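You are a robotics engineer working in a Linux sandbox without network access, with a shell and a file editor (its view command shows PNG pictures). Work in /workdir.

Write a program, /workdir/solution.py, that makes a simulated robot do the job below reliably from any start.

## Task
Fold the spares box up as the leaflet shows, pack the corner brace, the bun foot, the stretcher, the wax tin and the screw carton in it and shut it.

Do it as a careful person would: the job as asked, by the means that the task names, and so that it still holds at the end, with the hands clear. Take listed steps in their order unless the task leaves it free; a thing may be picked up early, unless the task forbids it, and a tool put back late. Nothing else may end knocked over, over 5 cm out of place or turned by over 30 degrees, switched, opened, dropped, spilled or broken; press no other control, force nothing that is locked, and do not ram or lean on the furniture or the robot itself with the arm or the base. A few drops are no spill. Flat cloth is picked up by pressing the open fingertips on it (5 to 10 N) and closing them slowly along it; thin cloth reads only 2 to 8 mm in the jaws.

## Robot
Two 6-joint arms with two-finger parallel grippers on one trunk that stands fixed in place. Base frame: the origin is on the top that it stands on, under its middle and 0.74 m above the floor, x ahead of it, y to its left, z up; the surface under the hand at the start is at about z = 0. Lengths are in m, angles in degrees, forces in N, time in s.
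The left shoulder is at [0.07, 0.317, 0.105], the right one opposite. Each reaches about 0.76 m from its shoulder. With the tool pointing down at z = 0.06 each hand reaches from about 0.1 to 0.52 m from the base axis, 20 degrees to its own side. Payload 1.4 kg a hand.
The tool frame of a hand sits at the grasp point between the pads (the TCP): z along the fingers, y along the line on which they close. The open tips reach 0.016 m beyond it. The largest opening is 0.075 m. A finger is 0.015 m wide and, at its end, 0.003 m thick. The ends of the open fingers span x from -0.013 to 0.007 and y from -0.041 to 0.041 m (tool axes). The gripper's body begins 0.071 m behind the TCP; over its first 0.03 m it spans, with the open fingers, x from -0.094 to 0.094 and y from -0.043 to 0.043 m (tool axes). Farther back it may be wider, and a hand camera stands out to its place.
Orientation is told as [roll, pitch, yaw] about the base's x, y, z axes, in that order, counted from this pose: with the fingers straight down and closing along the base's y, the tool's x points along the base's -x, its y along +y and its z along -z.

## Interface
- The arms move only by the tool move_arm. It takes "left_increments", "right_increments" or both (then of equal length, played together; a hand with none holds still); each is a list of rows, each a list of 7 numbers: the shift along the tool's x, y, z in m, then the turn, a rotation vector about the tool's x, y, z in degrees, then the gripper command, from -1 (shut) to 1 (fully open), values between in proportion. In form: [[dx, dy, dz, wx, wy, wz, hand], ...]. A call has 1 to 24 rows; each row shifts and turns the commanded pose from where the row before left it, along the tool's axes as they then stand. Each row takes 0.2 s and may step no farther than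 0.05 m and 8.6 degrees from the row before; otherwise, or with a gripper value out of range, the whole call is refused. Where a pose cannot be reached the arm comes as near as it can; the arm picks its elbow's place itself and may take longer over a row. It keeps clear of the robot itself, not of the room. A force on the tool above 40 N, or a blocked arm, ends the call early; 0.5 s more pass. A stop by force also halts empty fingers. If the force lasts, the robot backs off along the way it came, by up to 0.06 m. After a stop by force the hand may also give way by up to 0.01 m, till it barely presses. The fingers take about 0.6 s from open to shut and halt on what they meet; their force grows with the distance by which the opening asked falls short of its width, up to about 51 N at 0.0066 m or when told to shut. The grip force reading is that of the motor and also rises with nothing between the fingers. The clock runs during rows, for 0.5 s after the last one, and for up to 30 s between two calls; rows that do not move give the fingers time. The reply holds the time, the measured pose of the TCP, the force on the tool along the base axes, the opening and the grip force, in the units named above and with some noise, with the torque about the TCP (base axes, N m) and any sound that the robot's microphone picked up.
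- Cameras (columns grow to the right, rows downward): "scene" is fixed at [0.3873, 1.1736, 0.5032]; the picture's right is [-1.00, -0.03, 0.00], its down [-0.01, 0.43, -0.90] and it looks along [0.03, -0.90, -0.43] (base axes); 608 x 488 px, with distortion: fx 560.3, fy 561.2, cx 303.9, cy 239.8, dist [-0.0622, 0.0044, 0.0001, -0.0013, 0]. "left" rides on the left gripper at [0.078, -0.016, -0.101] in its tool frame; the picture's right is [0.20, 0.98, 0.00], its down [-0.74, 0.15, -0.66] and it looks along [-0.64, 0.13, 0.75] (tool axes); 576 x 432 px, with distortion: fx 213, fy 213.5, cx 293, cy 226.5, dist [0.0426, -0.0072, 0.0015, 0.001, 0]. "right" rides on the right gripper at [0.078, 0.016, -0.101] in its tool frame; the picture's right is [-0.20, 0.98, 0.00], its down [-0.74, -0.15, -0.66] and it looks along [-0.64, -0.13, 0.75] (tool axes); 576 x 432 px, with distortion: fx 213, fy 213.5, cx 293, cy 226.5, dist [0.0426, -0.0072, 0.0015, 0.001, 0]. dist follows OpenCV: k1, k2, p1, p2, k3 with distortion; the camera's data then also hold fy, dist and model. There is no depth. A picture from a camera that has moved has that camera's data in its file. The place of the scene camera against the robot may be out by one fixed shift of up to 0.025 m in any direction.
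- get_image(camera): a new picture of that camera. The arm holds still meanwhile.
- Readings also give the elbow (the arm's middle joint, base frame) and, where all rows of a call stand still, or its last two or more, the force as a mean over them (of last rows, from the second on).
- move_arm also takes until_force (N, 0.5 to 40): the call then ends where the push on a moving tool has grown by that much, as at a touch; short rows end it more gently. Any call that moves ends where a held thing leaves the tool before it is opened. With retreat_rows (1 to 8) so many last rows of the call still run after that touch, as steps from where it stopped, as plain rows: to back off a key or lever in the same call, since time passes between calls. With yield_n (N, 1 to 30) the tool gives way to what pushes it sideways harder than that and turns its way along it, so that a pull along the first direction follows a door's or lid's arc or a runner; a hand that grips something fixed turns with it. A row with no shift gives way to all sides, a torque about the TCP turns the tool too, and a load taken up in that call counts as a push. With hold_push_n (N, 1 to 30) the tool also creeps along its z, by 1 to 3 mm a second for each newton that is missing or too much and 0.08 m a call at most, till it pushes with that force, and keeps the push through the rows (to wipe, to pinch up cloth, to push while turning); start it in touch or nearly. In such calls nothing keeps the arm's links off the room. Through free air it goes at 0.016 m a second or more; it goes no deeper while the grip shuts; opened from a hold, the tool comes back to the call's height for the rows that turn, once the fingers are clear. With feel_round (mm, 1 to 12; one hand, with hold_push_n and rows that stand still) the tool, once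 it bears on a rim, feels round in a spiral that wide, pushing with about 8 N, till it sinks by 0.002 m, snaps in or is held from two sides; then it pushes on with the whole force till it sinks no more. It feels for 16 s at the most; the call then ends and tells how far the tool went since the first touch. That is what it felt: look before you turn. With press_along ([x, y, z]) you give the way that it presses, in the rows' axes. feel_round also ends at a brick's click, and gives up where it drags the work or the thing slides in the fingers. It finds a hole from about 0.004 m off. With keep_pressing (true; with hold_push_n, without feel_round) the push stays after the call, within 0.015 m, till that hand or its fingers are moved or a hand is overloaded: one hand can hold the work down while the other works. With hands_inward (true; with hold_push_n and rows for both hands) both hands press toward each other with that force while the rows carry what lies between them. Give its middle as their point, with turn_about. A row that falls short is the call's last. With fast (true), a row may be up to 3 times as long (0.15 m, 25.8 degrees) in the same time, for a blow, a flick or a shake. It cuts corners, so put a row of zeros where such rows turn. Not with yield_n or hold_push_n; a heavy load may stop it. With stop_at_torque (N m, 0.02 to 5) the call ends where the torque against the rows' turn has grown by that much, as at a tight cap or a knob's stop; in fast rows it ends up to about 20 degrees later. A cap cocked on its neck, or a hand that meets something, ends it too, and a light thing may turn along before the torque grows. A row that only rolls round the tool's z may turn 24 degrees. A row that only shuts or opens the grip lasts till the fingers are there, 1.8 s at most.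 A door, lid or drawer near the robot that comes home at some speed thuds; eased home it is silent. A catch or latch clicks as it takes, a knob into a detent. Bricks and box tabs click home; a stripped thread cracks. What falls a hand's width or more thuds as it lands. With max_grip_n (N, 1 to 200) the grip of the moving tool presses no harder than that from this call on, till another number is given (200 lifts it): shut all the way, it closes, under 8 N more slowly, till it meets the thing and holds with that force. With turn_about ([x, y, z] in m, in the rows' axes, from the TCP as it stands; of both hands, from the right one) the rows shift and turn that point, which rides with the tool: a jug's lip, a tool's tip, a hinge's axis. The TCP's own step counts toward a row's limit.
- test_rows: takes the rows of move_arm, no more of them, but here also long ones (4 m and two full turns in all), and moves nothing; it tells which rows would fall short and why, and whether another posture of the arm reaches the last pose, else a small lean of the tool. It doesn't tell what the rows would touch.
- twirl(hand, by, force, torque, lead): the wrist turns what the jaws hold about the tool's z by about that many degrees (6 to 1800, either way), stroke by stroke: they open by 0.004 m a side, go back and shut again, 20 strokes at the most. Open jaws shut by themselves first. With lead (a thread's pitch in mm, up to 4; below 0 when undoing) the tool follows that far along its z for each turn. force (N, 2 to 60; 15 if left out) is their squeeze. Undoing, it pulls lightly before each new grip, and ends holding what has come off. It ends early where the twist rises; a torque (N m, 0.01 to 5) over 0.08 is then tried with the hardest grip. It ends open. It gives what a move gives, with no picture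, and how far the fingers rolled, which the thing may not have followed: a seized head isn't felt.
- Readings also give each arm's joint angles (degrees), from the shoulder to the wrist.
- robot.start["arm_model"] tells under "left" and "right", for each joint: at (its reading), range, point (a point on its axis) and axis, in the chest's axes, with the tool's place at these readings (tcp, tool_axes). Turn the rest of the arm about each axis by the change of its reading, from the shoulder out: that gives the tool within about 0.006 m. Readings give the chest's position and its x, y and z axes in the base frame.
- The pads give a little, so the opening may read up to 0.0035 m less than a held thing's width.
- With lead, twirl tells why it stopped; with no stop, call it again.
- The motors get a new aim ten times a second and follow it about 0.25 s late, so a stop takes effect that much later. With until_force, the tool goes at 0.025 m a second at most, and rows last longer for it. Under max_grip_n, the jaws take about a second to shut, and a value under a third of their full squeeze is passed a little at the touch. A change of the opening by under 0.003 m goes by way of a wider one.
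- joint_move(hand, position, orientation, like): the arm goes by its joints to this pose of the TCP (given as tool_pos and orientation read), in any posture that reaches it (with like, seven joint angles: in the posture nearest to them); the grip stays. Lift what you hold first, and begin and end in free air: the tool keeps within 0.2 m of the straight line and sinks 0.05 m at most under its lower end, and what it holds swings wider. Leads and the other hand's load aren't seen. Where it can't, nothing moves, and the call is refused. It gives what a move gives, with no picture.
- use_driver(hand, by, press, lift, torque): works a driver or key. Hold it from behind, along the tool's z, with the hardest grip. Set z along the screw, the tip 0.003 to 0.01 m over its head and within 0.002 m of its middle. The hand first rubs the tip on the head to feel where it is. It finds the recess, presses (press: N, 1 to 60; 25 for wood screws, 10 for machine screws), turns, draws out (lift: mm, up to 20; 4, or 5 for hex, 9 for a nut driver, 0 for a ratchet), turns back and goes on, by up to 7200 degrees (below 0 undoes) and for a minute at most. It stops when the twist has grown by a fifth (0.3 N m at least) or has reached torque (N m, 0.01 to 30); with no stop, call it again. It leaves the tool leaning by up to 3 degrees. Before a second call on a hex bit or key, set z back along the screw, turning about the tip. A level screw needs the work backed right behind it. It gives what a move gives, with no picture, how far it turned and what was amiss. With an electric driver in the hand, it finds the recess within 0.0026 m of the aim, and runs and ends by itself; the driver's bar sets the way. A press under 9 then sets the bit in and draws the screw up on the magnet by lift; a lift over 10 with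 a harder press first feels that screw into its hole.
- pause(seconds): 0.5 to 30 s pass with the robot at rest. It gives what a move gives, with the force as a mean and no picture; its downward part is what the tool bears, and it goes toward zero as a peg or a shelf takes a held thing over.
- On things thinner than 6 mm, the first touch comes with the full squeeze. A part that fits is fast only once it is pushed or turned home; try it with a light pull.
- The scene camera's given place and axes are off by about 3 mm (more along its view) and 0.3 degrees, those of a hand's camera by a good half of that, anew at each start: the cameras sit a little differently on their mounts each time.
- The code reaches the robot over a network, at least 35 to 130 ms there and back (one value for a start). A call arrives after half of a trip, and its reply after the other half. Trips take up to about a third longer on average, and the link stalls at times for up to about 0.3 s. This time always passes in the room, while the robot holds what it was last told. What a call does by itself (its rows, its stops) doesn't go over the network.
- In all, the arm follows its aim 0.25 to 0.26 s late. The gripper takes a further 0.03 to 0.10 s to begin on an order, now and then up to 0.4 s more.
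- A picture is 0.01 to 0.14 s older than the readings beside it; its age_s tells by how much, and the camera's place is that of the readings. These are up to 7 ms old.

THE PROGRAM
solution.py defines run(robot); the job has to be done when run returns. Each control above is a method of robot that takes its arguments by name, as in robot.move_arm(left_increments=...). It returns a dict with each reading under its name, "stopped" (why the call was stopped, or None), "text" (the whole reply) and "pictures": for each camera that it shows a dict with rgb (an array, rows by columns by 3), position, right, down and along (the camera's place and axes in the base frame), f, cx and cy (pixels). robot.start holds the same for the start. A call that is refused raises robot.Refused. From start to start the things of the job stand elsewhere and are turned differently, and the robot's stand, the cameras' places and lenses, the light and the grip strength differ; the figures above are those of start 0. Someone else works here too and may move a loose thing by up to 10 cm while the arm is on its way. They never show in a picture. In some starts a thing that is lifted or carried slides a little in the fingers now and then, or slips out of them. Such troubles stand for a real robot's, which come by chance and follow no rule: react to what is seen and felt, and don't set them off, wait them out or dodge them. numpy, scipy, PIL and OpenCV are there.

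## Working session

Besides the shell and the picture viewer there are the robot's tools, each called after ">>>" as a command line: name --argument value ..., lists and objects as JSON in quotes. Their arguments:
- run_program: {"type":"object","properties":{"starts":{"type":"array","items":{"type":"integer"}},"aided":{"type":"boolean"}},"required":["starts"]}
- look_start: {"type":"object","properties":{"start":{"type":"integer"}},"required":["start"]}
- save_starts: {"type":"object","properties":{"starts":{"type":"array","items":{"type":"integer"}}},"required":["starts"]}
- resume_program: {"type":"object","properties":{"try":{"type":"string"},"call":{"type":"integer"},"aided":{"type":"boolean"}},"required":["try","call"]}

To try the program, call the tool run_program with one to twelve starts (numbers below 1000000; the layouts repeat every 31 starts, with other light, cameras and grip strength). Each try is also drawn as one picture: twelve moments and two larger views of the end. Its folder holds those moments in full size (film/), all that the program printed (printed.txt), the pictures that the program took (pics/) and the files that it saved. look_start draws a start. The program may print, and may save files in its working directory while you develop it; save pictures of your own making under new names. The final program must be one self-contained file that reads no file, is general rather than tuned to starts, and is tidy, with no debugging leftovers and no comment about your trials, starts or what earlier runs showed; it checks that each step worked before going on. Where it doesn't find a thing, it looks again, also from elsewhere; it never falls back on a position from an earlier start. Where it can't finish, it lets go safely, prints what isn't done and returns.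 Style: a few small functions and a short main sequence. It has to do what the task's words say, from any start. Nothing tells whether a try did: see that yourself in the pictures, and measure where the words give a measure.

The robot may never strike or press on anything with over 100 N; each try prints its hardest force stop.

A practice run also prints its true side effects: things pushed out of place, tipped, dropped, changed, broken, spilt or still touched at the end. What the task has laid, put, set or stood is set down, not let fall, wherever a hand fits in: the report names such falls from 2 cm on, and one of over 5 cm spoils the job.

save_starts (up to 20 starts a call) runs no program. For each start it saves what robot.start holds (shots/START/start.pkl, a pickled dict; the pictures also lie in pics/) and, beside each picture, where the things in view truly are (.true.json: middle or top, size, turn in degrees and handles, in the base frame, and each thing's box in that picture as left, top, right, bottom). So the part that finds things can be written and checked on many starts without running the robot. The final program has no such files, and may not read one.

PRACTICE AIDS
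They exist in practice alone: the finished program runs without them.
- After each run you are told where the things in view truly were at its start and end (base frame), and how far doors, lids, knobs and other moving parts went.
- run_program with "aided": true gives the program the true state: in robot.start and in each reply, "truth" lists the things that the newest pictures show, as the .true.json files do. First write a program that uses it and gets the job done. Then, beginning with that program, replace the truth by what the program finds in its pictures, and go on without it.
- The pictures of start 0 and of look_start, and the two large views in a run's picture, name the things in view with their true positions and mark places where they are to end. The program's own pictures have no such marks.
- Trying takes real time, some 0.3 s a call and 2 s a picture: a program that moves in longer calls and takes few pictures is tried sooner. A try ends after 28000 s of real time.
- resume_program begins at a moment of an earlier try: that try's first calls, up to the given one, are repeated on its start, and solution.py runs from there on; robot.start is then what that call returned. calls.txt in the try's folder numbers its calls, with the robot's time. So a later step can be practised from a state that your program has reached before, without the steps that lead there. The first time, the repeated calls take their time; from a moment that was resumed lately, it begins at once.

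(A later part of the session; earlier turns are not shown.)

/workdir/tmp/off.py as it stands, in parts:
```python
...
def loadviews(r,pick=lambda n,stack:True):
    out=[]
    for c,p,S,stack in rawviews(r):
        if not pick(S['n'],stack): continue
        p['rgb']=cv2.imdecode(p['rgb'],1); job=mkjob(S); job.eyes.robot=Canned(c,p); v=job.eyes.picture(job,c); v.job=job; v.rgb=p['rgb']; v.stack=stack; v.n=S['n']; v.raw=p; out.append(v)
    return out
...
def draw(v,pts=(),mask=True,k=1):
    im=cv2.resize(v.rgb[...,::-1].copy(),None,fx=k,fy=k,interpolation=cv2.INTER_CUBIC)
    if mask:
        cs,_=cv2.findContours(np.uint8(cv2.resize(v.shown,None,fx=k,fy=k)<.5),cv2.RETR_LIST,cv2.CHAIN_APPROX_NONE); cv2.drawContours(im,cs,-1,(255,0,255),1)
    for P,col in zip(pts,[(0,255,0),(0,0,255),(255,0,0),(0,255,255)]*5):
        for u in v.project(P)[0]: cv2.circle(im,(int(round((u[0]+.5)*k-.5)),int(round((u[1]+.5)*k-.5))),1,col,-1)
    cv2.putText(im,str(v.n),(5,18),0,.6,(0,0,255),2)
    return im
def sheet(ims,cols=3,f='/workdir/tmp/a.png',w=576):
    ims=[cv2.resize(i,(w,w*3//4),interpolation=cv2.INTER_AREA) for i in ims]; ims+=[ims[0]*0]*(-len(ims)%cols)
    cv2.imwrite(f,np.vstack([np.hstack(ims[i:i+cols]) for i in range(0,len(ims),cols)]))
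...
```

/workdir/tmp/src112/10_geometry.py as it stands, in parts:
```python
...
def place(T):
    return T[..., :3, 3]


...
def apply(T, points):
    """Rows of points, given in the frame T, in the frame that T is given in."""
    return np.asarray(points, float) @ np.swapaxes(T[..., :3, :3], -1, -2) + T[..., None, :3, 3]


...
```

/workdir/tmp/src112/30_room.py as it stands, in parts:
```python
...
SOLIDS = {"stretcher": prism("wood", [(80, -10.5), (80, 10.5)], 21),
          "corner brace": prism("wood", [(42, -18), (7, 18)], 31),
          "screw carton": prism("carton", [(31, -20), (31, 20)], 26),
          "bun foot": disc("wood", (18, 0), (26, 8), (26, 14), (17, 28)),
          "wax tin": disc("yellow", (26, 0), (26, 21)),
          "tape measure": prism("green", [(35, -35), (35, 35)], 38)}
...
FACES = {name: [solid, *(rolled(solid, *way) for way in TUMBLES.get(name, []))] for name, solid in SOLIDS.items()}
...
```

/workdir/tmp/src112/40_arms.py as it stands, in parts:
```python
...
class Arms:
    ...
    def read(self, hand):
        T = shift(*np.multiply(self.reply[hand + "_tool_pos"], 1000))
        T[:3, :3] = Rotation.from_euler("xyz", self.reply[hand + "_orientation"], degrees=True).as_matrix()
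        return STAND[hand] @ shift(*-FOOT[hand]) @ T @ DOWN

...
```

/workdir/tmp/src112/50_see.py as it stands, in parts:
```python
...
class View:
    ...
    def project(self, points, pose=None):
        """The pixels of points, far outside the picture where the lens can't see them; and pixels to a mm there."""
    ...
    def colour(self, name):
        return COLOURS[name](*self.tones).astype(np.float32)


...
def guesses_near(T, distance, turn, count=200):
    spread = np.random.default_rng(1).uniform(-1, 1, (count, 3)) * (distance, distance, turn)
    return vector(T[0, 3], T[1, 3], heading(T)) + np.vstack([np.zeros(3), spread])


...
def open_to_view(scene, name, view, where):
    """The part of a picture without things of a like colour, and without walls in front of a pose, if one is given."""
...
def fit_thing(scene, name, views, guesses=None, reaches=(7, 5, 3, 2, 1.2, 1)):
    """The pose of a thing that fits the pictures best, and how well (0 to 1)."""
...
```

View /workdir/tmp/a.png

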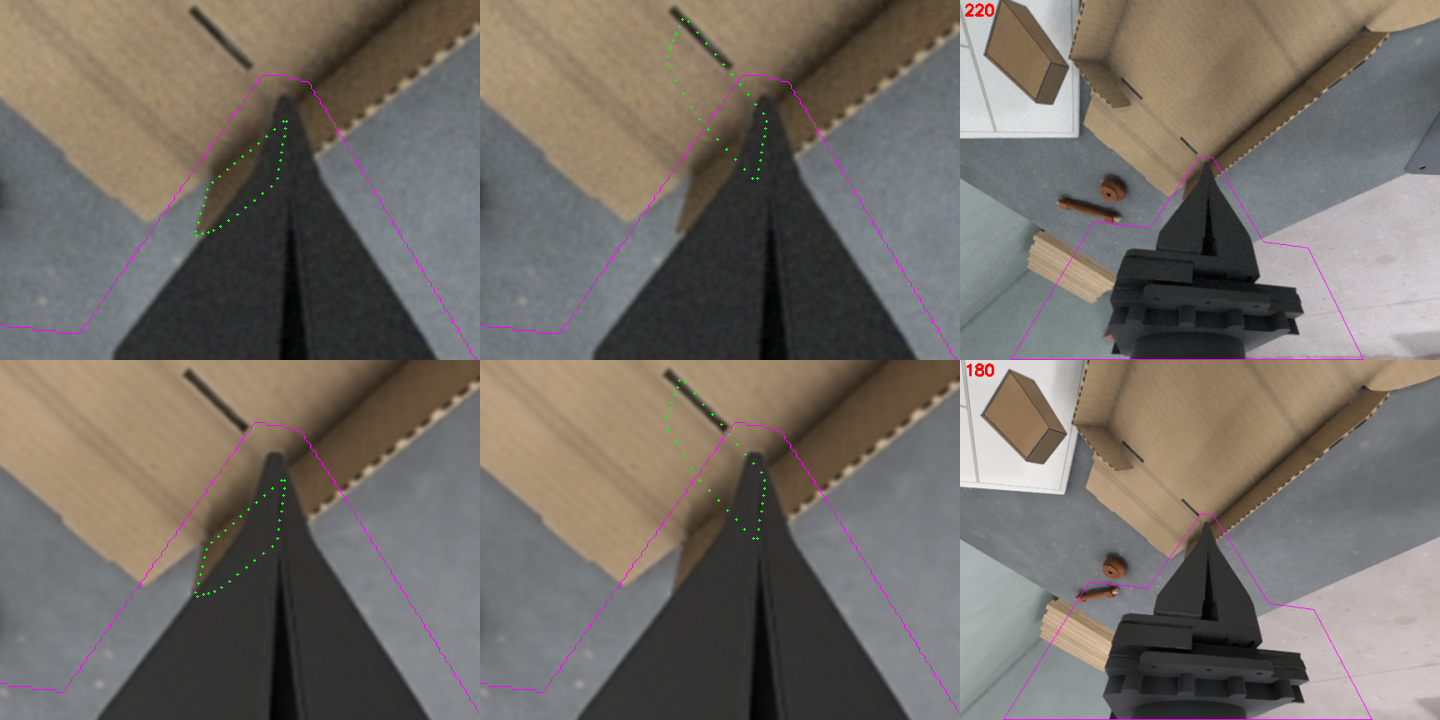

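```bash
cd /workdir && cat src/80_pack.py src/60_stage.py
```

```text
# ---------------------------------------------------------------- packing

# Where each spare lies in the box; the strip behind the front wall stays free for the lid's flap.
SLOTS = {"corner brace": flat(36, 37, 0), "bun foot": flat(59, -17, 0), "stretcher": flat(0, -63, 0),
         "wax tin": flat(-3, -17, 0), "screw carton": flat(-55, 25, 90)}
Grasp = namedtuple("Grasp", "skew grip lean span play")


def opened(grasp, spare, extra):
    """The step with the jaws that much wider than a spare at this pose, and the lower fingertip no lower for it."""
    width = np.minimum(grasp.span + extra, 75)
    return Step(shift(z=np.abs(sin(grasp.lean)) * (width - grasp.span) / 2) @ spare @ grasp.grip, width)


def squared(grasp, spare):
    """The pose of a spare once the closing jaws have turned it square to them."""
    pivot = shift(*place(grasp.grip).T)
    return spare @ pivot @ spin(Z, grasp.skew) @ inv(pivot)


def around(grasp, spare):
    return opened(grasp, squared(grasp, spare), grasp.play + np.abs(grasp.skew) / 2)


def grasps(job, name, hand):
    """The ways in which a hand can grip a spare where it lies, the best first."""
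    (length, width, tall), is_round = SOLIDS[name].size, SOLIDS[name].rounding > 0
    between_sides, skews = (15, [0]) if is_round else (90 if length < 65 else 180, np.arange(-36, 37, 12))
    facing, skew, tilt, lean, along, tight = grid(np.arange(0, 360, between_sides), skews, np.r_[-32:40:8, 40:59:3],
                                                  [0, -12, 12, -22, 22, -30, 30], [0, -35, 35, -58, 58] if length > 100 else [0], (0, 1))
    span, lowest = np.where(facing % 180, length, width), 1.5 + 6 * np.abs(sin(tilt))
    highest = tall - 3 - span * np.abs(sin(lean)) / cos(lean)
    low = np.minimum(lowest + (0 if is_round else tall - 21) / 2 + np.maximum(tilt - 50, 0), (lowest + highest) / 2)
    ahead = (tall / 2 - low) * np.tan(np.radians(tilt - 20)) - 6 * tight * is_round
    grip = flat(along, 0, facing) @ shift(ahead, 4 * sin(lean), low + np.abs(sin(lean)) * span / 2) @ spin(X, lean) @ hand_down(0, tilt)
    every = Grasp(skew, grip, lean, span, 24 - 14 * tight)
    T, opening, _ = around(every, job.scene.places[name])
    q = joints(hand, T)
    room = 12.0 * ((highest > lowest) & (q == np.clip(q, *JOINT_RANGE)).all(1) & (tight * skew == 0))
    for each, jaws in ((q, opening), (joints(hand, backed_off(T)), opening), (q, span)):
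        if (hopeful := room > 0).any():
            room[hopeful] = np.minimum(room[hopeful], free_room(job, hand, each[hopeful], jaws[hopeful], [name, "bench"]))
    cost = np.abs([(tilt - 18) / 3, lean, skew, along / 2]).sum(0) + span + 45 * tight + 2 * np.maximum(48 - q[:, 2], 0) - 2.5 * room
    return [Grasp(*(field[k] for field in every)) for k in np.argsort(cost) if room[k] > 0]


def lifted(T, part=1):
    """Straight up by a wall's height, and a little back so as to stay in reach."""
    return shift(z=part * (WALL + 10)) @ backed_off(T, part * 10)


def transfer(job, name, targets, hands, squarely=False):
    """Move a spare to the first of the targets that a hand can set it down on; False if there is none."""
    for hand in hands:
        best, most = None, -3
        for grasp in [g for g in grasps(job, name, hand) if not squarely or (abs(g.lean) <= 12 and not g.skew)][:80]:
            T, opening, _ = opened(grasp, targets, 9)
            room = np.full(len(T), 6.0)
            for part in (0, 1, 0.5, 0.25, 0.75):
                if (hopeful := room > most + 1).any():
                    found = free_room(job, hand, joints(hand, lifted(T[hopeful], part)), opening, [name, "bench"])
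                    room[hopeful] = np.minimum(room[hopeful], found)
            if room.max() > most + 1 and job.arms.reaches(hand, around(grasp, job.scene.places[name])):
                best, most = (grasp, targets[np.argmax(room)]), room.max()
            if most > 2:
                break
        if best:
            carry_spare(job, name, hand, *best)
            return True
    return False


def carry_spare(job, name, hand, grasp, target):
    """Pick a spare up and set it down on the target; if that fails with it still in the hand, where it was."""
    arms, places = job.arms, job.scene.places
    take_hold(job, name, hand, grasp)
    origin = squared(grasp, places.pop(name))
    try:
        arms.move(hand, Step(backed_off(arms.step[hand].pose, 40), 0), pace=10, carrying=True)
        set_down(job, name, hand, grasp, target)
    except Snag as snag:
        with suppress(Snag):
            if not isinstance(snag, Slipped) and name not in places:
                set_down(job, name, hand, grasp, origin)
        if name not in places:
            last = arms.pose(hand) @ inv(grasp.grip)
            places[name], job.fallen[name] = flat(*place(last)[:2], heading(last)), True
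        raise
    if name in job.fallen:
        job.fallen[name] = False


def take_hold(job, name, hand, grasp):
    arms, places = job.arms, job.scene.places
    T, width, _ = around(grasp, places[name])
    travel(job, hand, backed_off(T), width)
    check_spare(job, hand, name, T)
    T = around(grasp, places[name]).pose
    arms.move(hand, *(Step(backed_off(T, distance), width) for distance in (40, 22, 10, 3, 0)), rows=3, hold=3)
    arms.move(hand, opened(grasp, squared(grasp, places[name]), 0), rows=5, grip=20)
    if abs(arms.set_jaws(hand, 0, grip=20) - grasp.span + 1) > 5 + abs(grasp.lean) / 4:
        raise Snag(f"the {name} isn't gripped right")


def set_down(job, name, hand, grasp, target):
    arms, T = job.arms, target @ grasp.grip
    travel(job, hand, lifted(T), 0, cargo=apply(inv(grasp.grip), along_outline(footprint(name), 15)[0]))
    arms.move(hand, Step(shift(z=12) @ T, 0), pace=10, carrying=True)
    arms.move(hand, Step(T, 0), pace=4, hold=2, carrying=True)
    job.scene.places[name] = target
    clear = opened(grasp, target, 9)
    arms.set_jaws(hand, arms.width(hand))
    arms.move(hand, clear, rows=3, hold=3)
    arms.move(hand, Step(lifted(clear.pose), clear.width), pace=10)


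def footprint(name):
    x, y, _ = SOLIDS[name].size / 2
    return np.array([(x, y, 0), (-x, y, 0), (-x, -y, 0), (x, -y, 0)])


def free_spots(job, name, near, avoid):
    """Poses on the bench where a spare would lie clear of all else and of the points to avoid, the nearest first."""
    poses = on_bench(vector(*grid(np.arange(100, 570, 25), np.arange(-380, 620, 25), np.arange(0, 360, 30))))
    points = apply(poses, along_outline(footprint(name), 25)[0])
    taken = np.vstack([avoid, cover(job.scene.box, job.scene.angles)])
    room = np.min([job.scene.distance(points, [name, "box"]) - 30, cKDTree(taken[:, :2]).query(points[..., :2])[0] - 30,
                   apply(inv(BENCH), points)[..., 0] - 50, *(norm(points - foot, axis=-1) - 130 for foot in FOOT.values())], axis=0)
    poses = poses[room.min(-1) > 0]
    return poses[np.argsort(norm(place(poses) - near, axis=1), kind="stable")[:600]]


def cover(box, angles):
    """Points all over the bench under the box."""
    points = rim(angles)
    return apply(box, vector(*grid(*np.linspace(points.min(0), points.max(0), 20).T[:2]), 0))


def set_aside(job, name, avoid):
    """Move a spare out of the way of the points to avoid, and of the box at home."""
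    hand = find_spare(job, name)
    near = 0.85 * place(job.scene.places[name]) + 0.15 * FOOT[hand]
    if not transfer(job, name, free_spots(job, name, near, np.vstack([avoid, cover(on_bench(HOME), {})])), [hand, OTHER[hand]]):
        nudge(job, name, hand)
        raise Snag(f"the {name} is in the way and can't be gripped")
    find_spare(job, name)


def slides(scene, name, hand):
    """Shifts that bring a spare, past all else, to more room and easier reach; the best first."""
    turns = np.array([75, 90, 105, -75, -90, -105]) if name == "stretcher" else np.arange(0, 360, 15)
    far, bearing = grid((30, 60, 100), heading(scene.places[name]) + turns)
    ways = np.linspace(0, vector(far * cos(bearing), far * sin(bearing), 0), 11)
    points = ways[..., None, :] + apply(scene.places[name], along_outline(footprint(name), 15)[0])
    room = np.minimum(scene.distance(points + 10 * Z, [name, "box"]), scene.distance(points + WALL * Z, SPARES))
    merit = 2 * np.minimum(room.min(-1), 35) - np.maximum(np.abs(norm(points.mean(-2) - FOOT[hand], axis=-1) - 350), 80)
    gain = (merit[-1] - merit[0]) * (room >= np.minimum(room[0] - 2, 8)).all((0, 2))
    return [ways[-1, k] for k in np.argsort(-gain) if gain[k] > 10]


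def nudge(job, name, hand):
    """Push a spare with the shut fingertips to where it can be gripped; False if that can't be done."""
    places = job.scene.places
    facing, tilt, roll, along = grid(np.arange(0, 360, 15), np.r_[0:45:15, 45:70:5], (0, 90, -90), [0, -62, 62] if name == "stretcher" else [0])
    fingers = shift(*np.outer(places[name][:3, 0], along)) @ hand_down(facing, tilt) @ spin(Z, roll)
    for way in slides(job.scene, name, hand)[:30]:
        line = place(places[name]) + 15 * Z - np.outer(np.arange(100), way / norm(way))
        poses = shift(*line[np.argmax(to_solid(line, name, places[name]) > 11)]) @ fingers
        path = shift(*np.transpose([45 * Z, 0 * Z, way / 2, way, way + 45 * Z]))
        q = joints(hand, path[:, None] @ poses)
        room = np.minimum(free_room(job, hand, q, 0, [name, "bench"]).min(0), free_room(job, hand, q[1], 0, ["bench"]) + 7)
        if room.max() > 0:
            over, *others = path @ poses[np.argmax(np.minimum(room, 12) - tilt / 30)]
            travel(job, hand, over, 0)
            job.arms.move(hand, *(Step(T, 0) for T in others), pace=5)
            places[name], job.fallen[name] = shift(*way * 0.6) @ places[name], True
            return True
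    return False


def make_room(job, name):
    """Take a neighbour away from a spare; False if there is none that can be moved."""
    for other in job.scene.neighbours(name, 25):
        with suppress(Snag):
            set_aside(job, other, np.zeros((0, 3)))
            job.fallen[name] = True
            return True
        let_go(job)
    return False


def lay_in(job, name):
    """Lay a spare in its place in the box, by way of a handier one if need be."""
    scene = job.scene
    slots = scene.box @ shift(z=CARD) @ SLOTS[name] @ spin(Z, np.arange(0, 360, 15 if SOLIDS[name].rounding else 180))
    for _ in range(6):
        hand = find_spare(job, name)
        astray = norm(apply(slots - scene.places[name], SOLIDS[name].corners)[..., :2], axis=-1).max(-1).min()
        if astray < 12 and scene.is_packed(name) and not job.fallen.get(name):
            return
        if transfer(job, name, slots, [hand], squarely=True):
            continue
        if astray < 20 and scene.is_packed(name):
            return
        if hand == RIGHT:
            handier = scene.box @ shift(10, -205, CARD) @ spin(Z, np.arange(0, 360, 15))
        else:
            handier = free_spots(job, name, 0.6 * place(scene.places[name]) + 0.4 * FOOT[LEFT], np.zeros((0, 3)))
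        if not (transfer(job, name, handier, [hand, OTHER[hand]]) or nudge(job, name, hand) or make_room(job, name)):
            break
    if not scene.within_walls(place(scene.places[name])):
        raise Snag(f"no hand can bring the {name} to the box")


def pack(job, name):
    """Pack a spare; if it fell on the way, see again to those that it may have knocked."""
    lay_in(job, name)
    if name in job.fallen:
        for each in SPARES[:SPARES.index(name) + 1]:
            lay_in(job, each)


# ---------------------------------------------------------------- bringing the box where a fold can be made
# A plan gives each hand's steps in the box's frame; with two hands, the second one holds still.

HOME = np.array([271, 197, 3])  # the spot on the bench where both hands reach the box
FORWARD = np.array([265, 426, -1])  # where the left hand reaches all of the lid


def hand_down(facing=0, tilt=0):
    """The fingers downward, with the side away from the camera facing that way and tilted up."""
    return spin(Z, facing) @ DOWN @ spin(Y, -tilt)


def on_bench(spots):
    return BENCH @ flat(*np.moveaxis(np.asarray(spots, float), -1, 0))


def spot_of(T):
    T = inv(BENCH) @ T
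    return vector(T[0, 3], T[1, 3], heading(T))


def above(hand, step):
    """The step from which a hand comes down on a wall: higher, and leaning toward its arm's foot to stay in reach."""
    out = place(step.pose) - place(inv(on_bench(HOME)) @ shift(*FOOT[hand]))
    pivot = shift(*place(step.pose)) @ spin(Z, atan(out[1], out[0]))
    return Step(shift(z=50) @ pivot @ spin(Y, -8) @ inv(pivot) @ step.pose, step.width)


def plan_room(job, plan, boxes, ignoring=SPARES):
    """The least room that the arms have in a plan, for each of these poses of the box."""
    found, bulk, aimed = [], [], []
    for hand, steps in plan.items():
        poses, widths, loads = (np.array(column) for column in zip(*steps))
        q = joints(hand, boxes[..., None, :, :] @ poses)
        bent = give(hand, q, loads)
        share = bearable(hand, q, bent)
        read = q + bent * np.minimum(share, 1)[..., None] - job.arms.error[hand]
        bulk.append(balls(hand, q, widths))
        aimed.append(as_read(hand, balls(hand, read, widths)))
        found += [own_room(hand, each, widths, job.arms.refused[hand]) for each in (q - job.arms.error[hand], read)]
        found += [35 * share - 20, (norm(place(boxes[..., None, :, :] @ poses) - FOOT[hand], axis=-1) - 8 * norm(loads[:, :3], axis=1)) / 5,
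                  job.scene.room(bulk[-1], ["box", "bench", *ignoring])]
    if len(bulk) == 2:
        found += [gap_between(moving, still[..., -1:, :, :]) + spare for (moving, still), spare in ((bulk, 5), (aimed, 0))]
    return np.min([room.min(-1) for room in found], axis=0)


def box_room(scene, boxes):
    """Room around the box at these poses, but for the spares."""
    points = apply(boxes, rim(scene.angles, 30))
    column = np.hypot(norm((points - place(STAND[LEFT]))[..., :2], axis=-1), 8 * np.maximum(12 - points[..., 2], 0)) - 60
    return np.minimum(scene.distance(points, ["box", *SPARES]), column).min(-1)


def clear_of_walls(angles, steps):
    """Whether a hand keeps off the panels that stand at these angles."""
    edges = rim(angles, 8)
    centres = np.array([apply(step.pose, hand_balls(step.width)) for step in steps])
    return (norm(centres[..., None, :] - edges[edges[:, 2] > 15], axis=-1) > HAND_BALLS[:, 3:4] + CARD).all()


def in_the_way(job, points, wanted):
    scene = job.scene
    return [name for name in SPARES if name in scene.places and not scene.is_packed(name)
            and (to_solid(points, name, scene.places[name]) < wanted).any()]


def stage(job, plan, *choices):
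    """Choose a plan's arguments from the choices, moving the box and the spares as far as it needs."""
    options, plans = zip(*((option, steps) for option in product(*choices) if (steps := plan(*option))))
    for tries_left in (2, 1, 0):
        room = np.array([plan_room(job, each, job.scene.box) for each in plans])
        if room.max() > 2 * tries_left:
            break
        carry_box(job, best_spot(job, plans))
    else:
        raise Snag("the hands have no room for it")
    best = np.argmax(np.minimum(room, 15) * [0.6 ** job.tried.count(option) if each > 0 else 1 for option, each in zip(options, room)])
    job.tried.append(options[best])
    for hand, steps in plans[best].items():
        swept = np.array([balls(hand, joints(hand, step.pose), step.width) for step in moved(job.scene.box, steps)])
        for name in in_the_way(job, swept, RADII + 6):
            set_aside(job, name, swept[swept[..., 2] < 60])
    return options[best]


def box_spots(scene, middle):
    """Spots where the box has room, the nearest to the middle first."""
    away = np.random.default_rng(0).normal(size=(1500, 3)) * np.linspace(0, 1.5, 1500)[:, None] ** 0.5
    spots = middle + away[np.argsort(norm(away * (1, 2, 1), axis=1))] * (30, 80, 9)
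    return spots[box_room(scene, on_bench(spots)) > 14]


def best_spot(job, plans):
    """A spot nearby where one of the plans has ample room."""
    spots, room = box_spots(job.scene, spot_of(job.scene.box)), np.zeros(0)
    while len(room) < len(spots) and room.max(initial=0) < max(15 - len(room) / 30, 5):
        boxes = on_bench(spots[len(room):len(room) + 40])
        room = np.r_[room, np.max([plan_room(job, plan, boxes) for plan in plans], axis=0)]
    if room.max(initial=0) <= 0:
        raise Snag("the box has no place where the hands can get at it")
    return spots[np.argmax(np.minimum(room, 14))]


def act(job, hand, *steps, **options):
    """Make steps that are given in the box's frame."""
    job.arms.move(hand, *moved(job.scene.box, steps), **options)


def approach(job, hand, step):
    """Bring a hand to a step above the box, and look whether the box is still where it was."""
    before = job.scene.box
    travel(job, hand, before @ step.pose, step.width)
    check_box(job, hand)
    if norm(place(before @ step.pose) - place(job.scene.box @ step.pose)) > 12:
        raise Snag("the box has moved")


def wall_grips(angles):
    """Ways to hold the box by a wall that stands: the steps above it and on it."""
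    for name, middle in (("front wall", 3), ("right side", 0), ("left side", 0)):
        if angles.get(name, 0) > 65:
            for tilt, along, facing in product((10, -10, 30), (0, -45, 45), (0, 180)):
                T = PANELS[name].crease @ shift(along, -middle, 26) @ hand_down(facing, tilt)
                yield [above(LEFT, Step(T, 50)), Step(T, 50)]


def carry_box(job, spot):
    """Slide the box to a spot on the bench, holding it by a wall."""
    scene, start = job.scene, spot_of(job.scene.box)
    way = route(start, spot, lambda spots: box_room(scene, on_bench(spots)), 14, np.array([25, 50, 8]))
    boxes = on_bench(way[2::3])
    swept = apply(boxes, rim(scene.angles, 12))
    for name in in_the_way(job, swept, 10):
        gaps = to_solid(swept, name, scene.places[name]).min(-1)
        if gaps.min() < gaps[0] - 1:
            set_aside(job, name, swept.reshape(-1, 3))
    grips = list(wall_grips(scene.angles))
    room = [plan_room(job, {LEFT: steps}, boxes).min() for steps in grips]
    if max(room, default=0) <= 0:
        raise Snag("the box can't be held to move it")
    over, on = grips[np.argmax(np.minimum(room, 20))]
    park(job, RIGHT)
    approach(job, LEFT, over)
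    act(job, LEFT, on, pace=12)
    job.arms.set_jaws(LEFT, 0)
    job.arms.move(LEFT, *(Step(box @ on.pose, 0) for box in boxes), pace=12, hold=2)
    scene.move_box(boxes[-1])
    job.arms.set_jaws(LEFT, 45)
    act(job, LEFT, over)
    inspect(job)


def bring_to(job, middle):
    for spot in box_spots(job.scene, middle)[:1]:
        if rows_needed(job.scene.box, on_bench(spot), 12, 3) > 1:
            carry_box(job, spot)
```

```bash
cd /workdir && cat src/40_arms.py src/30_room.py; for s in 113 122 123; do tail -c 1100 runs/112_start$s*/printed.txt; echo; done
```

```text
# ---------------------------------------------------------------- moving the arms

Step = namedtuple("Step", "pose width load", defaults=[np.zeros(6)])
PARKED = {LEFT: np.array([70.0, -3, 78, 70, 0, 0]), RIGHT: np.array([32.0, -20, 85, 75, 0, 0])}
DETOUR = np.array([15, 20, 25, 20, 15, 25])
FULL_GRIP, CARRY_BELOW = 200, 130


class Slipped(Snag):
    """What the hand held has left it."""


class Jolted(Snag):
    """The force on the hand has stopped it."""


def exerting(T, width, *pushes, moment=(0, 0, 0)):
    """A step that exerts a moment and forces, each given with the point where it acts."""
    force = sum((np.array(f, float) for f, _ in pushes), np.zeros(3))
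    moment = sum((np.cross(p - place(T), f) for f, p in pushes), np.array(moment, float))
    return Step(T, width, np.r_[force @ T[:3, :3], moment @ T[:3, :3]])


def moved(T, steps):
    return [step._replace(pose=T @ step.pose) for step in steps]


def backed_off(T, distance=62):
    return T @ shift(z=-distance)


def bearable(hand, q, bent):
    """How many times as far the joints could give way before the robot takes its arm to be blocked."""
    behind = norm(place(links(hand, q + bent)[-1]) - place(links(hand, q)[-1]), axis=-1)
    return 1 / np.maximum(behind / 106, np.abs(bent).max(-1) / 14 + 0.01)


def row(A, B, width):
    change = inv(A) @ B
    return np.r_[place(change) / 1000, rotation(change), np.clip(width / 37.5 - 1, -1, 1)].tolist()


class Arms:
    """Moves the hands by true poses, and has them push by aiming beyond what they touch."""

    def __init__(self, robot):
        self.robot, self.reply = robot, robot.start
        self.error = {hand: np.zeros(6) for hand in FOOT}
        self.command = {hand: self.read(hand) for hand in FOOT}
        self.step = {hand: Step(self.pose(hand), self.width(hand)) for hand in FOOT}
        self.refused = {hand: [] for hand in FOOT}
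        self.rests, self.heard = dict.fromkeys(FOOT, 0), ""

    def read(self, hand):
        T = shift(*np.multiply(self.reply[hand + "_tool_pos"], 1000))
        T[:3, :3] = Rotation.from_euler("xyz", self.reply[hand + "_orientation"], degrees=True).as_matrix()
        return STAND[hand] @ shift(*-FOOT[hand]) @ T @ DOWN

    def angles(self, hand):
        q = joints(hand, self.read(hand) @ inv(TCP))
        return q + sag(hand, q) + self.error[hand]

    def pose(self, hand):
        return links(hand, self.angles(hand))[-1]

    def width(self, hand):
        return self.reply[hand + "_width"] * 1000

    def correct(self, hand, stand, error):
        """Take note of where the arm truly stands and how far its joints are from their readings."""
        q = joints(hand, self.step[hand].pose) + error - self.error[hand]
        self.command[hand], STAND[hand] = stand @ inv(STAND[hand]) @ self.command[hand], stand
        self.error[hand], self.step[hand] = error, self.step[hand]._replace(pose=links(hand, q)[-1])

    def aim(self, hand, step):
        q = joints(hand, step.pose)
        bent = give(hand, q, step.load)
        q = q + bent * min(bearable(hand, q, bent), 1) - sag(hand, q) - self.error[hand]
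        return links(hand, np.clip(q, *JOINT_RANGE))[-1] @ TCP

    def reaches(self, hand, step):
        """Ask the robot whether it would go all the way to a step, coming in along the fingers."""
        way = np.linspace(self.angles(hand), joints(hand, backed_off(step.pose)), 9)[1:]
        poses = [self.command[hand], *(self.aim(hand, Step(T, 0)) for T in (*links(hand, way)[-1], step.pose @ shift(z=2)))]
        rows = [row(A, B, step.width) for A, B in zip(poses, poses[1:])]
        return not re.search(rf"short: row [\d, ]*{len(rows)}", self.robot.test_rows(**{hand + "_increments": rows})["text"])

    def send(self, hand, aims, carrying, options):
        """Go through pairs of a commanded pose and an opening, a row for each unless it is too far."""
        while aims:
            poses, rows, goals = [self.command[hand]], [], []
            while len(rows) < 24 and sum(goals) < len(aims):
                T, width = aims[sum(goals)]
                count = rows_needed(poses[-1], T, 46, 8)
                poses.append(between(poses[-1], T, 1 / count))
                rows.append(row(*poses[-2:], width))
                goals.append(count == 1)
            self.reply = self.robot.move_arm(**{hand + "_increments": rows}, **options)
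            self.heard += " ".join(re.findall("heard:.*", self.reply["text"]))
            early = re.search(r"(?:out of reach|stopped in).*?row (\d+)", self.reply["text"])
            done = min(int(early[1]), len(rows)) if early else len(rows)
            self.command[hand], aims = poses[done], aims[max(sum(goals[:done]), 1):]
            if early or self.reply["stopped"]:
                self.interrupted(hand, carrying)

    def interrupted(self, hand, carrying):
        """Give up the move, unless it was only card that eased off the fingers."""
        why, other = self.reply["stopped"] or "out of reach", OTHER[hand]
        if "robot's body" in self.reply["text"]:
            self.refused[hand].append(joints(hand, self.command[hand] @ inv(TCP)))
        for each in FOOT if self.reply["stopped"] else [hand]:
            if self.reply["stopped"] or not self.step[hand].load.any():
                self.command[each] = between(self.read(each), self.command[each], 0.07)
            self.rests[each] = 0
        if "held thing" in why and not carrying:
            if self.step[other].load.any():
                self.move(other, self.step[other])
            return
        self.step[hand] = Step(self.pose(hand), self.step[hand].width)
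        if "held thing" in why:
            raise Slipped("it slipped from the fingers")
        raise (Jolted if "force" in why else Snag)(f"the {hand} arm fell short ({why.split(';')[0]})")

    def settle(self, hand):
        """With the hand at rest in free air, its reading tells where a stop has left the commanded pose."""
        self.rests[hand] += 1
        self.command[hand] = between(self.command[hand], self.read(hand), 1 / self.rests[hand])

    def move(self, hand, *steps, pace=20, rows=1, hold=0, grip=None, carrying=False):
        """Go straight from step to step, by at most pace mm a row, and stay at the last for hold rows."""
        aims = []
        for step in steps:
            last, self.step[hand] = self.step[hand], step
            count = max(rows, rows_needed(last.pose, step.pose, pace, 7.5))
            for part in np.arange(1, count + 1) / count:
                width, load = (a + (b - a) * part for a, b in zip(last[1:], step[1:]))
                aims.append((self.aim(hand, Step(between(last.pose, step.pose, part), width, load)), width))
        self.send(hand, aims + aims[-1:] * hold, carrying, {"max_grip_n": grip} if grip else {})

    def set_jaws(self, hand, width, grip=FULL_GRIP):
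        self.move(hand, self.step[hand]._replace(width=width), grip=grip)
        return self.width(hand)


def free_room(job, hand, q, width, ignoring=()):
    """Room around an arm at these joint angles, with the other one where it is."""
    arms, other = job.arms, OTHER[hand]
    centres, read = balls(hand, q, width), q - arms.error[hand]
    aimed = balls(other, joints(other, arms.command[other] @ inv(TCP)), arms.width(other))
    return np.min([own_room(hand, read, width, arms.refused[hand]), job.scene.room(centres, ignoring),
                   gap_between(centres, balls(other, arms.angles(other), arms.width(other))) + 5,
                   gap_between(as_read(hand, balls(hand, read, width)), as_read(other, aimed))], axis=0)


def travel(job, hand, T, width, cargo=None):
    """Take a hand through free air to a pose; cargo is the corners of what it holds, in its frame."""
    def room(q):
        found = free_room(job, hand, q, max(width, job.arms.width(hand)))
        if cargo is None:
            return found
        corners = apply(links(hand, q)[-1], cargo)
        return np.minimum(found, np.min([job.scene.distance(corners), corners[..., 2], (CARRY_BELOW - corners[..., 2]) / 6 + 28], axis=(0, -1)))

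    if job.arms.step[hand].load.any():
        here = Step(job.arms.pose(hand), job.arms.step[hand].width)
        job.arms.move(hand, here, *moved(shift(z=22), [here]), rows=5)
    start, goal = joints(hand, job.arms.step[hand].pose), joints(hand, T)
    try:
        way = route(start, goal, room, 28, DETOUR)
    except Snag:
        way = np.vstack([route(start, PARKED[hand], room, 28, DETOUR), route(PARKED[hand], goal, room, 28, DETOUR)])
    gone = np.r_[0, np.cumsum(norm(np.diff(way, axis=0) * (1.2, 1.2, 1, 1, 0.8, 0.6), axis=1))]
    marks = np.linspace(0, gone[-1], int(gone[-1] / (4.5 if cargo is None else 3)) + 2)[1:]
    poses = links(hand, vector(*(np.interp(marks, gone, column) for column in way.T)))[-1]
    widths = np.where(marks < min(30, gone[-1] / 2), job.arms.step[hand].width, width)
    job.arms.move(hand, *map(Step, poses, widths), pace=46, hold=2, carrying=cargo is not None)
    job.arms.settle(hand)


def park(job, hand):
    if norm(job.arms.angles(hand) - PARKED[hand]) > 8:
        travel(job, hand, links(hand, PARKED[hand])[-1], 0)


def let_go(job):
    """Ease off both hands, open them a little and lift them clear."""
    arms = job.arms
    for hand in FOOT:
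        with suppress(Snag):
            arms.move(hand, Step(arms.pose(hand), arms.step[hand].width), rows=5)
    for hand in FOOT:
        T = arms.pose(hand)
        if T[2, 3] < 100:
            with suppress(Snag):
                width = arms.set_jaws(hand, min(75, arms.width(hand) + 20))
                ups = np.r_[shift(z=115 - T[2, 3]) @ T @ spin(Y, -np.arange(0, 40, 5)), T @ shift(z=[-60, -25])]
                room = free_room(job, hand, joints(hand, ups), width, ["box"])
                arms.move(hand, Step(ups[np.argmax(np.minimum(room, 5))], width), pace=8)


# ---------------------------------------------------------------- what stands on the bench

Solid = namedtuple("Solid", "colour size rounding corners")


def prism(colour, outline, height):
    corners = np.array([(x * way, y, z) for x, y in outline for way in (1, -1) for z in (0, height)], float)
    return Solid(colour, np.ptp(corners, axis=0), 0, corners)


def disc(colour, *rings):
    angles = np.arange(0, 360, 30)
    corners = np.vstack([vector(r * cos(angles), r * sin(angles), z) for r, z in rings])
    return Solid(colour, np.ptp(corners, axis=0), max(rings)[0], corners)


def rolled(solid, angle, colour):
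    corners = apply(spin(X, angle), solid.corners - solid.size * Z / 2).round(3)
    return Solid(colour, np.ptp(corners, axis=0), solid.rounding * (angle == 180), corners - corners.min(0) * Z)


SOLIDS = {"stretcher": prism("wood", [(80, -10.5), (80, 10.5)], 21),
          "corner brace": prism("wood", [(42, -18), (7, 18)], 31),
          "screw carton": prism("carton", [(31, -20), (31, 20)], 26),
          "bun foot": disc("wood", (18, 0), (26, 8), (26, 14), (17, 28)),
          "wax tin": disc("yellow", (26, 0), (26, 21)),
          "tape measure": prism("green", [(35, -35), (35, 35)], 38)}
# How far a spare that has fallen may have rolled over, and the colour that it then shows.
TUMBLES = {"corner brace": [(90, "wood"), (-90, "wood")], "bun foot": [(50, "wood"), (118, "wood"), (180, "wood")],
           "screw carton": [(90, "paper"), (180, "paper")], "wax tin": [(180, "metal")]}
FACES = {name: [solid, *(rolled(solid, *way) for way in TUMBLES.get(name, []))] for name, solid in SOLIDS.items()}
SPARES = ["corner brace", "bun foot", "stretcher", "wax tin", "screw carton"]
LEAFLET, LEAFLET_SLOPE = np.array([420, 297, 150]), 62.6
BENCH = flat(60, 300, -45) @ shift(-50)  # x runs across the bench, from its front edge to the wall
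BENCH_DEPTH = 696
UNDER_LID = np.array([200, 165, 72])  # what the box takes up with its lid shut or ajar

# Balls that cover a hand (x, y, z, radius, jaw that they ride on) and its arm (link, x, z, radius).
FINGER_BALLS = [(x, y * jaw, z, r, jaw) for jaw in (1, -1) for x, y, z, r in
                [(0, 1, -4, 4), (-5, 3, -18, 6), (0, 6, -35, 7), (-25, 6, -35, 7), (-3, 11, -62, 11), (-48, 11, -62, 11)]]
HAND_BALLS = np.array(FINGER_BALLS + [(x, y, -100, 17, 0) for x in (-8, -44, -80) for y in (-30, 30)]
                      + [(-44, 0, -145, 32, 0), (-44, 0, -184, 35, 0), (30, 0, -138, 14, 0), (78, 16, -119, 20, 0)], float)
ARM_BALLS = [(3, -48, 68, 45), (3, 0, 0, 40), (2, -15, 190, 35), (2, -30, 130, 35), (2, -45, 70, 35), (2, -30, 5, 65),
             (1, 0, 180, 45), (1, 0, 100, 45)]
RADII = np.r_[HAND_BALLS[:, 3], [ball[3] for ball in ARM_BALLS]]


def to_block(points, T, size, rounding=0):
    """Distance from a block whose middle is at T."""
    beyond = np.abs((points - place(T)) @ T[:3, :3]) - size / 2 + (rounding, rounding, 0)
    across = norm(np.maximum(beyond[..., :2], 0), axis=-1) + np.minimum(beyond[..., :2].max(-1), 0) - rounding
    above = beyond[..., 2]
    return np.hypot(np.maximum(across, 0), np.maximum(above, 0)) + np.minimum(np.maximum(across, above), 0)


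def to_solid(points, name, T):
    if name == "leaflet":
        return to_block(points, T @ spin(X, LEAFLET_SLOPE) @ shift(0, LEAFLET[1] / 2, -LEAFLET[2] / 2), LEAFLET)
    solid = SOLIDS[name]
    return to_block(points, T @ shift(z=solid.size[2] / 2), solid.size, solid.rounding)


def to_wall(points, name, T):
    _, crease, corners = PANELS[name]
    return to_block(points, T @ crease @ shift(0, 25, CARD / 2), vector(norm(corners[0] - corners[-1]), 50, CARD))


def to_mast(points):
    return np.minimum(to_segment(points, 0 * Z, 50 * Z) - 50, to_segment(points, 50 * Z, vector(-50, 0, 500)) - 28)


def hand_balls(width):
    return HAND_BALLS[:, :3] + np.multiply.outer(np.multiply(width, 0.5), HAND_BALLS[:, 4:] * Y)


def balls(hand, q, width):
    """Where the balls that cover the hand and its arm are."""
    frames = links(hand, q)
    arm = [apply(frames[link], [(x, 0, z)]) for link, x, z, _ in ARM_BALLS]
    return np.concatenate([apply(frames[-1], hand_balls(width) * (1, -1 if hand == LEFT else 1, 1))] + arm, axis=-2)


def own_room(hand, q, width, refused):
    """Room that an arm has to its joints' limits, to the robot's body and to postures refused before, at these readings of its joints."""
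    centres, count, frames = as_read(hand, balls(hand, q, width)), len(HAND_BALLS), links(hand, q)
    shoulder, elbow = (as_read(hand, place(T)[..., None, :]) for T in frames[1:3])
    own_base, other_base = (to_segment(centres, FOOT[each], FOOT[each] + 105 * Z) for each in (hand, OTHER[hand]))
    mount = to_segment(centres - FOOT[hand], vector(23, -81, 42), vector(23, 81, 42))
    camera = np.arange(len(RADII)) == count - 1
    itself = np.min([own_base - 65 - 24 * camera, mount - 21, to_segment(centres, shoulder, elbow) - 52], axis=0) - RADII
    body = np.minimum(to_mast(centres) - 6, other_base - 115) - RADII
    limits = 3 * np.minimum((q - JOINT_RANGE[0]) * (1, 1, 0.4, 1, 1, 1), JOINT_RANGE[1] - q)
    wrist_ahead = dot(place(frames[4] - frames[0]), frames[0][..., :3, 0]) * 2 - 40
    return np.min([limits.min(-1), wrist_ahead, itself[..., :count].min(-1), body.min(-1),
                   *(2 * norm(q - each, axis=-1) - 20 for each in refused)], axis=0)


def as_read(hand, points):
    """Where the robot, which keeps its parts apart by its readings, believes points of an arm to be."""
    return apply(shift(*FOOT[hand]) @ inv(STAND[hand]), points)


def gap_between(centres, others):
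    radii = RADII + 5 + 10 * (np.arange(len(RADII)) >= len(HAND_BALLS))
    squares = dot(centres, centres)[..., :, None] + dot(others, others)[..., None, :] - 2 * centres @ np.swapaxes(others, -1, -2)
    return ((np.sqrt(np.abs(squares)) - radii).min(-1) - radii).min(-1)


class Scene:
    """What is known of the box and the other things."""

    def __init__(self):
        self.box, self.angles, self.places = None, {}, {}

    def is_packed(self, name):
        """Whether a spare lies on the box's floor, clear of where the flap and the wings go."""
        if name not in self.places:
            return False
        corners = apply(inv(self.box) @ self.places[name], SOLIDS[name].corners)
        return bool(np.all((np.abs(corners[:, 0]) < 94) & (corners[:, 1] > -84) & (corners[:, 1] < 67)))

    def within_walls(self, points):
        return to_block(points, self.box, UNDER_LID * (1, 1, 2)) < 0

    def neighbours(self, name, gap):
        """The spares that lie that close to one."""
        outline = apply(self.places[name], along_outline(footprint(name), 10)[0])
        return [other for other in SPARES if other != name and to_solid(outline, other, self.places[other]).min() < gap]

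    def move_box(self, box):
        for name in filter(self.is_packed, SPARES):
            self.places[name] = box @ inv(self.box) @ self.places[name]
        self.box = box

    def distance(self, points, ignoring=()):
        """Distance of points from all that isn't named."""
        found = [to_solid(points, name, T) for name, T in self.places.items() if name not in ignoring]
        if self.box is not None and "box" not in ignoring:
            found.append(cKDTree(apply(self.box, rim(self.angles, 8))).query(points, distance_upper_bound=60)[0] - CARD)
            found += [to_wall(points, name, self.box @ folded(name, self.angles)) for name in WALLS if self.angles.get(name, 0) > 85]
            if self.angles.get("back wall", 0) > 20:
                found.append(to_block(points, self.box @ shift(z=UNDER_LID[2] / 2), UNDER_LID))
        return np.min(found + [to_mast(points), BENCH_DEPTH - (points - place(BENCH)) @ BENCH[:3, 0]], axis=0)

    def room(self, centres, ignoring=()):
        """Room around an arm's balls; the fingers may touch the bench if that is named."""
        first = len(FINGER_BALLS) if "bench" in ignoring else 0
        return np.minimum((self.distance(centres, ignoring) - RADII).min(-1), (centres[..., 2] - RADII)[..., first:].min(-1))


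def route(start, goal, room, wanted, spread):
    """Points on a way from start to goal, by a detour if need be, where room(points) is as wanted or as at the ends."""
    random = np.random.default_rng(0)
    ends = room(np.array([start, goal])) - 2

    def clear(these, those):
        lines = np.linspace([way[-1] for way in these], [way[-1] for way in those], 24, axis=1)
        needed = np.minimum(*(end + 10 * share * norm((lines - p) / spread, axis=-1) for end, p in zip(ends, (start, goal))))
        return (room(lines) >= np.minimum(needed, wanted * share)).all(1)

    def gone(way):
        return np.r_[0, np.cumsum(norm(np.diff(way, axis=0) / spread, axis=1))]

    def some(ways, count):
        return [ways[k] for k in random.integers(len(ways), size=count)]

    trees = [[start]], [[goal]]
    for share in (1, 1, 0.7, 0.7, 0.5, 0.5, 0.4, 0.4, 0.3, 0.3, 0.3, 0.2, 0.2, 0.2):
        out, back = (some(tree, min(len(trees[0]) * len(trees[1]), 200)) for tree in trees)
        ways = [a + b[::-1] for a, b, joined in zip(out, back, clear(out, back)) if joined]
        if ways:
            way = np.array(min(ways, key=lambda each: gone(each)[-1]))
            return vector(*(np.interp(np.linspace(0, gone(way)[-1], 60), gone(way), column) for column in way.T))
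        for tree in trees:
            old = some(tree, 80)
            new = [way + [way[-1] + random.normal(size=len(start)) * spread * random.uniform(0.2, 0.9)] for way in old]
            tree += [way for way, fits in zip(new, clear(old, new)) if fits]
    raise Snag("there is no clear way")


|1@62 INJ@71 lever+15 7/12 ~i
LS=15 LS=79 |2@99 |3@108 RS=81 |4@140 INJ@152 bend+6 4/9 ~i
LFE=73/78.2 |5@161 RFE=78/None |6@177 INJ@188 bend+5 27/39 ~i
LBE=102/93.3 |7@198 RBE=91 |8@216 INJ@247 lever+17 16/24 ~i
IW=54/49.2 IW=53 |9@271 !296 ['heard: click, click']
FW=88 |10@301 |11@321 |12@341 DROP STR@352 [-72. 225.  83.] ~x
[wood21 0.81] [wood21 0.81] [wood21 0.78] |13@384 |14@409 |15@432 |16@442 LW=64 |17@473 RW=94 |18@503 FLA=99 |19@534 |20@543 INJ@551 shut+19 14/16 ~i
BW=1 LID=-2/None BW=83 LID=69 ~the lid didn't stay shut
~the left arm fell short (stopped in row 1 (left hand): the f
<box 662 err[-13.   8.] -73.3 s0.28> <box 662 err[-16. -11.] -88.1 s0.31> ~the box can't be made out
<box 666 err[ 68. -70.] -64.6 s0.19> <box 666 err[-17. -18.] -90.6 s0.42> <box 668 err[ -40. -110.] -31.6 s0.09> ~the box has moved
<box 674 err[ 38. -85.] -44.0 s0.25> <box 674 err[  4. -40.] 1.4 s0.38> <box 676 err[ -41. -177.] 6.6 s0.23> FAILED shut the lid the left arm fell short (stopped in row 1 (left hand): the force on the tool passed its limit at 44 N (the readings are from after the stop))

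|0@0 |1@64 LS=84 |2@95 |3@104 INJ@110 lever+9 1/6 ~i
RS=-1 RS=82 |4@147 LFE=79 |5@163 INJ@168 bend+5 18/34 ~i
RFE=68 |6@177 LBE=90 |7@192 RBE=92 |8@208 IW=49 |9@236 INJ@260 seat_tabs+11 9/18 !264 ['heard: click, click']
FW=87 |10@271 DROP CB@282 [ 72.  98. 101.] ~x
[wood31 1.00] |11@320 DROP BF@332 [ 88.   9. 115.] ~x
<bun foot 338 err[-3.  5.] 29 s0.96 t0> [wood46 0.96] <bun foot 338 err[-3.  5.] 25 s0.96 t0> [wood46 0.96] <bun foot 340 err[-6.  2.] 60 s0.97 t0> [wood46 0.97] ~the bun foot isn't gripped right
<bun foot 354 err[-4.  2.] 56 s0.98 t0> [wood46 0.98] ~the bun foot isn't gripped right
<bun foot 368 err[-6. -1.] 87 s0.99 t0> [wood46 0.99] ~the bun foot isn't gripped right
<bun foot 382 err[-5.  0.] 81 s0.96 t0> [wood46 0.96] ~the bun foot isn't gripped right
[wood28 0.95] [wood28 0.94] <bun foot 398 err[-5.  3.] 43 s1.01 t0> [wood46 1.01] FAILED pack the bun foot the bun foot isn't gripped right

0.99 t90> [wood36 0.99] <corner brace 321 err[-0. -2.] 179 s0.98 t90> |11@323 ~the bun foot has moved
|12@355 <stretcher 357 err[3. 8.] -1 s0.70 t0> |13@389 |14@413 DROP SC@446 [-26.  24.  92.] ~x
<screw carton 454 err[ 3. -6.] 7 s0.90 t18> [carton26 0.90] <corner brace 489 err[ 0. -1.] -179 s0.88 t90> <corner brace 504 err[ 0. -0.] 177 s0.92 t90> |15@542 ~the box has moved
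|16@559 LW=63 |17@589 INJ@596 lever+13 16/17 ~i
RW=19 RW=93 |18@629 FLA=98 |19@663 |20@672 INJ@685 shut+21 56/82 ~i
BW=6 LID=49 <box 725 err[   7. -101.] 14.2 s0.19> <box 725 err[  13. -100.] 14.0 s0.26> <box 725 err[  13. -100.] 13.6 s0.26> <box 725 err[ 14. -97.] 19.8 s0.24> <box 725 err[ 15. -96.] 20.6 s0.23> <box 725 err[ 15. -96.] 20.6 s0.23> BW=14/8.9 LID=52/61.1 ~the lid didn't stay shut
<box 747 err[-2. 14.] -0.2 s0.44> ~the hands have no room for it
<box 760 err[-1. 14.] -0.3 s0.43> BW=11/7.3 LID=69/73.7 ~the lid didn't stay shut
<box 814 err[ 2. -9.] 0.4 s0.56> ~the box has moved
<box 855 err[3. 8.] 4.1 s0.42> <box 855 err[ 4. 11.] 5.0 s0.46> BW=8 LID=70/73.7 FAILED shut the lid the lid didn't stay shut
```

```bash
cd /workdir && cat > tmp/e1.py <<'E'
exec(open('/workdir/tmp/off.py').read())
ims=[]
for v in loadviews('112.122',lambda n,s:n in(338,354,368)):
    j=v.job; name='bun foot'; before=j.scene.places[name]; out=[]
    for k,solid in enumerate(FACES[name]):
        SOLIDS[name]=solid
        T,s=fit_thing(j.scene,name,[v],np.vstack([guesses_near(before,r,180,3000) for r in(25,70)])); out.append((T,s,solid))
    print(v.n,[round(float(o[1]),2) for o in out],j.truth[name])
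    c=v.project(place(out[0][0]))[0]*4; x,y=np.clip(c.astype(int)-(200,150),0,None)
    ims.append(draw(v,[apply(out[0][0],out[0][2].corners),apply(out[1][0],out[1][2].corners)],k=4)[y:y+300,x:x+400])
    w=cv2.resize(np.uint8(255*v.colour('wood')*(0.5+.5*open_to_view(j.scene,name,v,before))+40*(1-open_to_view(j.scene,name,v,before))),None,fx=4,fy=4)
    ims.append(cv2.cvtColor(w[y:y+300,x:x+400],cv2.COLOR_GRAY2BGR))
sheet(ims[::2]+ims[1::2],3,w=400)
E
python3 tmp/e1.py
```

```text
338 [0.63, 0.86, 0.75, 0.83] {'name': 'bun foot', 'centre': [0.378, 0.199, 0.017], 'size': [0.052, 0.052, 0.028], 'yaw': -31.0, 'tilt': 0, 'foot_top_z': [0.003, 0.031]}
354 [0.69, 0.89, 0.74, 0.85] {'name': 'bun foot', 'centre': [0.39, 0.192, 0.017], 'size': [0.052, 0.052, 0.028], 'yaw': -35.0, 'tilt': 0, 'foot_top_z': [0.003, 0.031]}
368 [0.7, 0.89, 0.7, 0.88] {'name': 'bun foot', 'centre': [0.416, 0.194, 0.017], 'size': [0.052, 0.052, 0.028], 'yaw': -46.0, 'tilt': 0, 'foot_top_z': [0.003, 0.031]}
```

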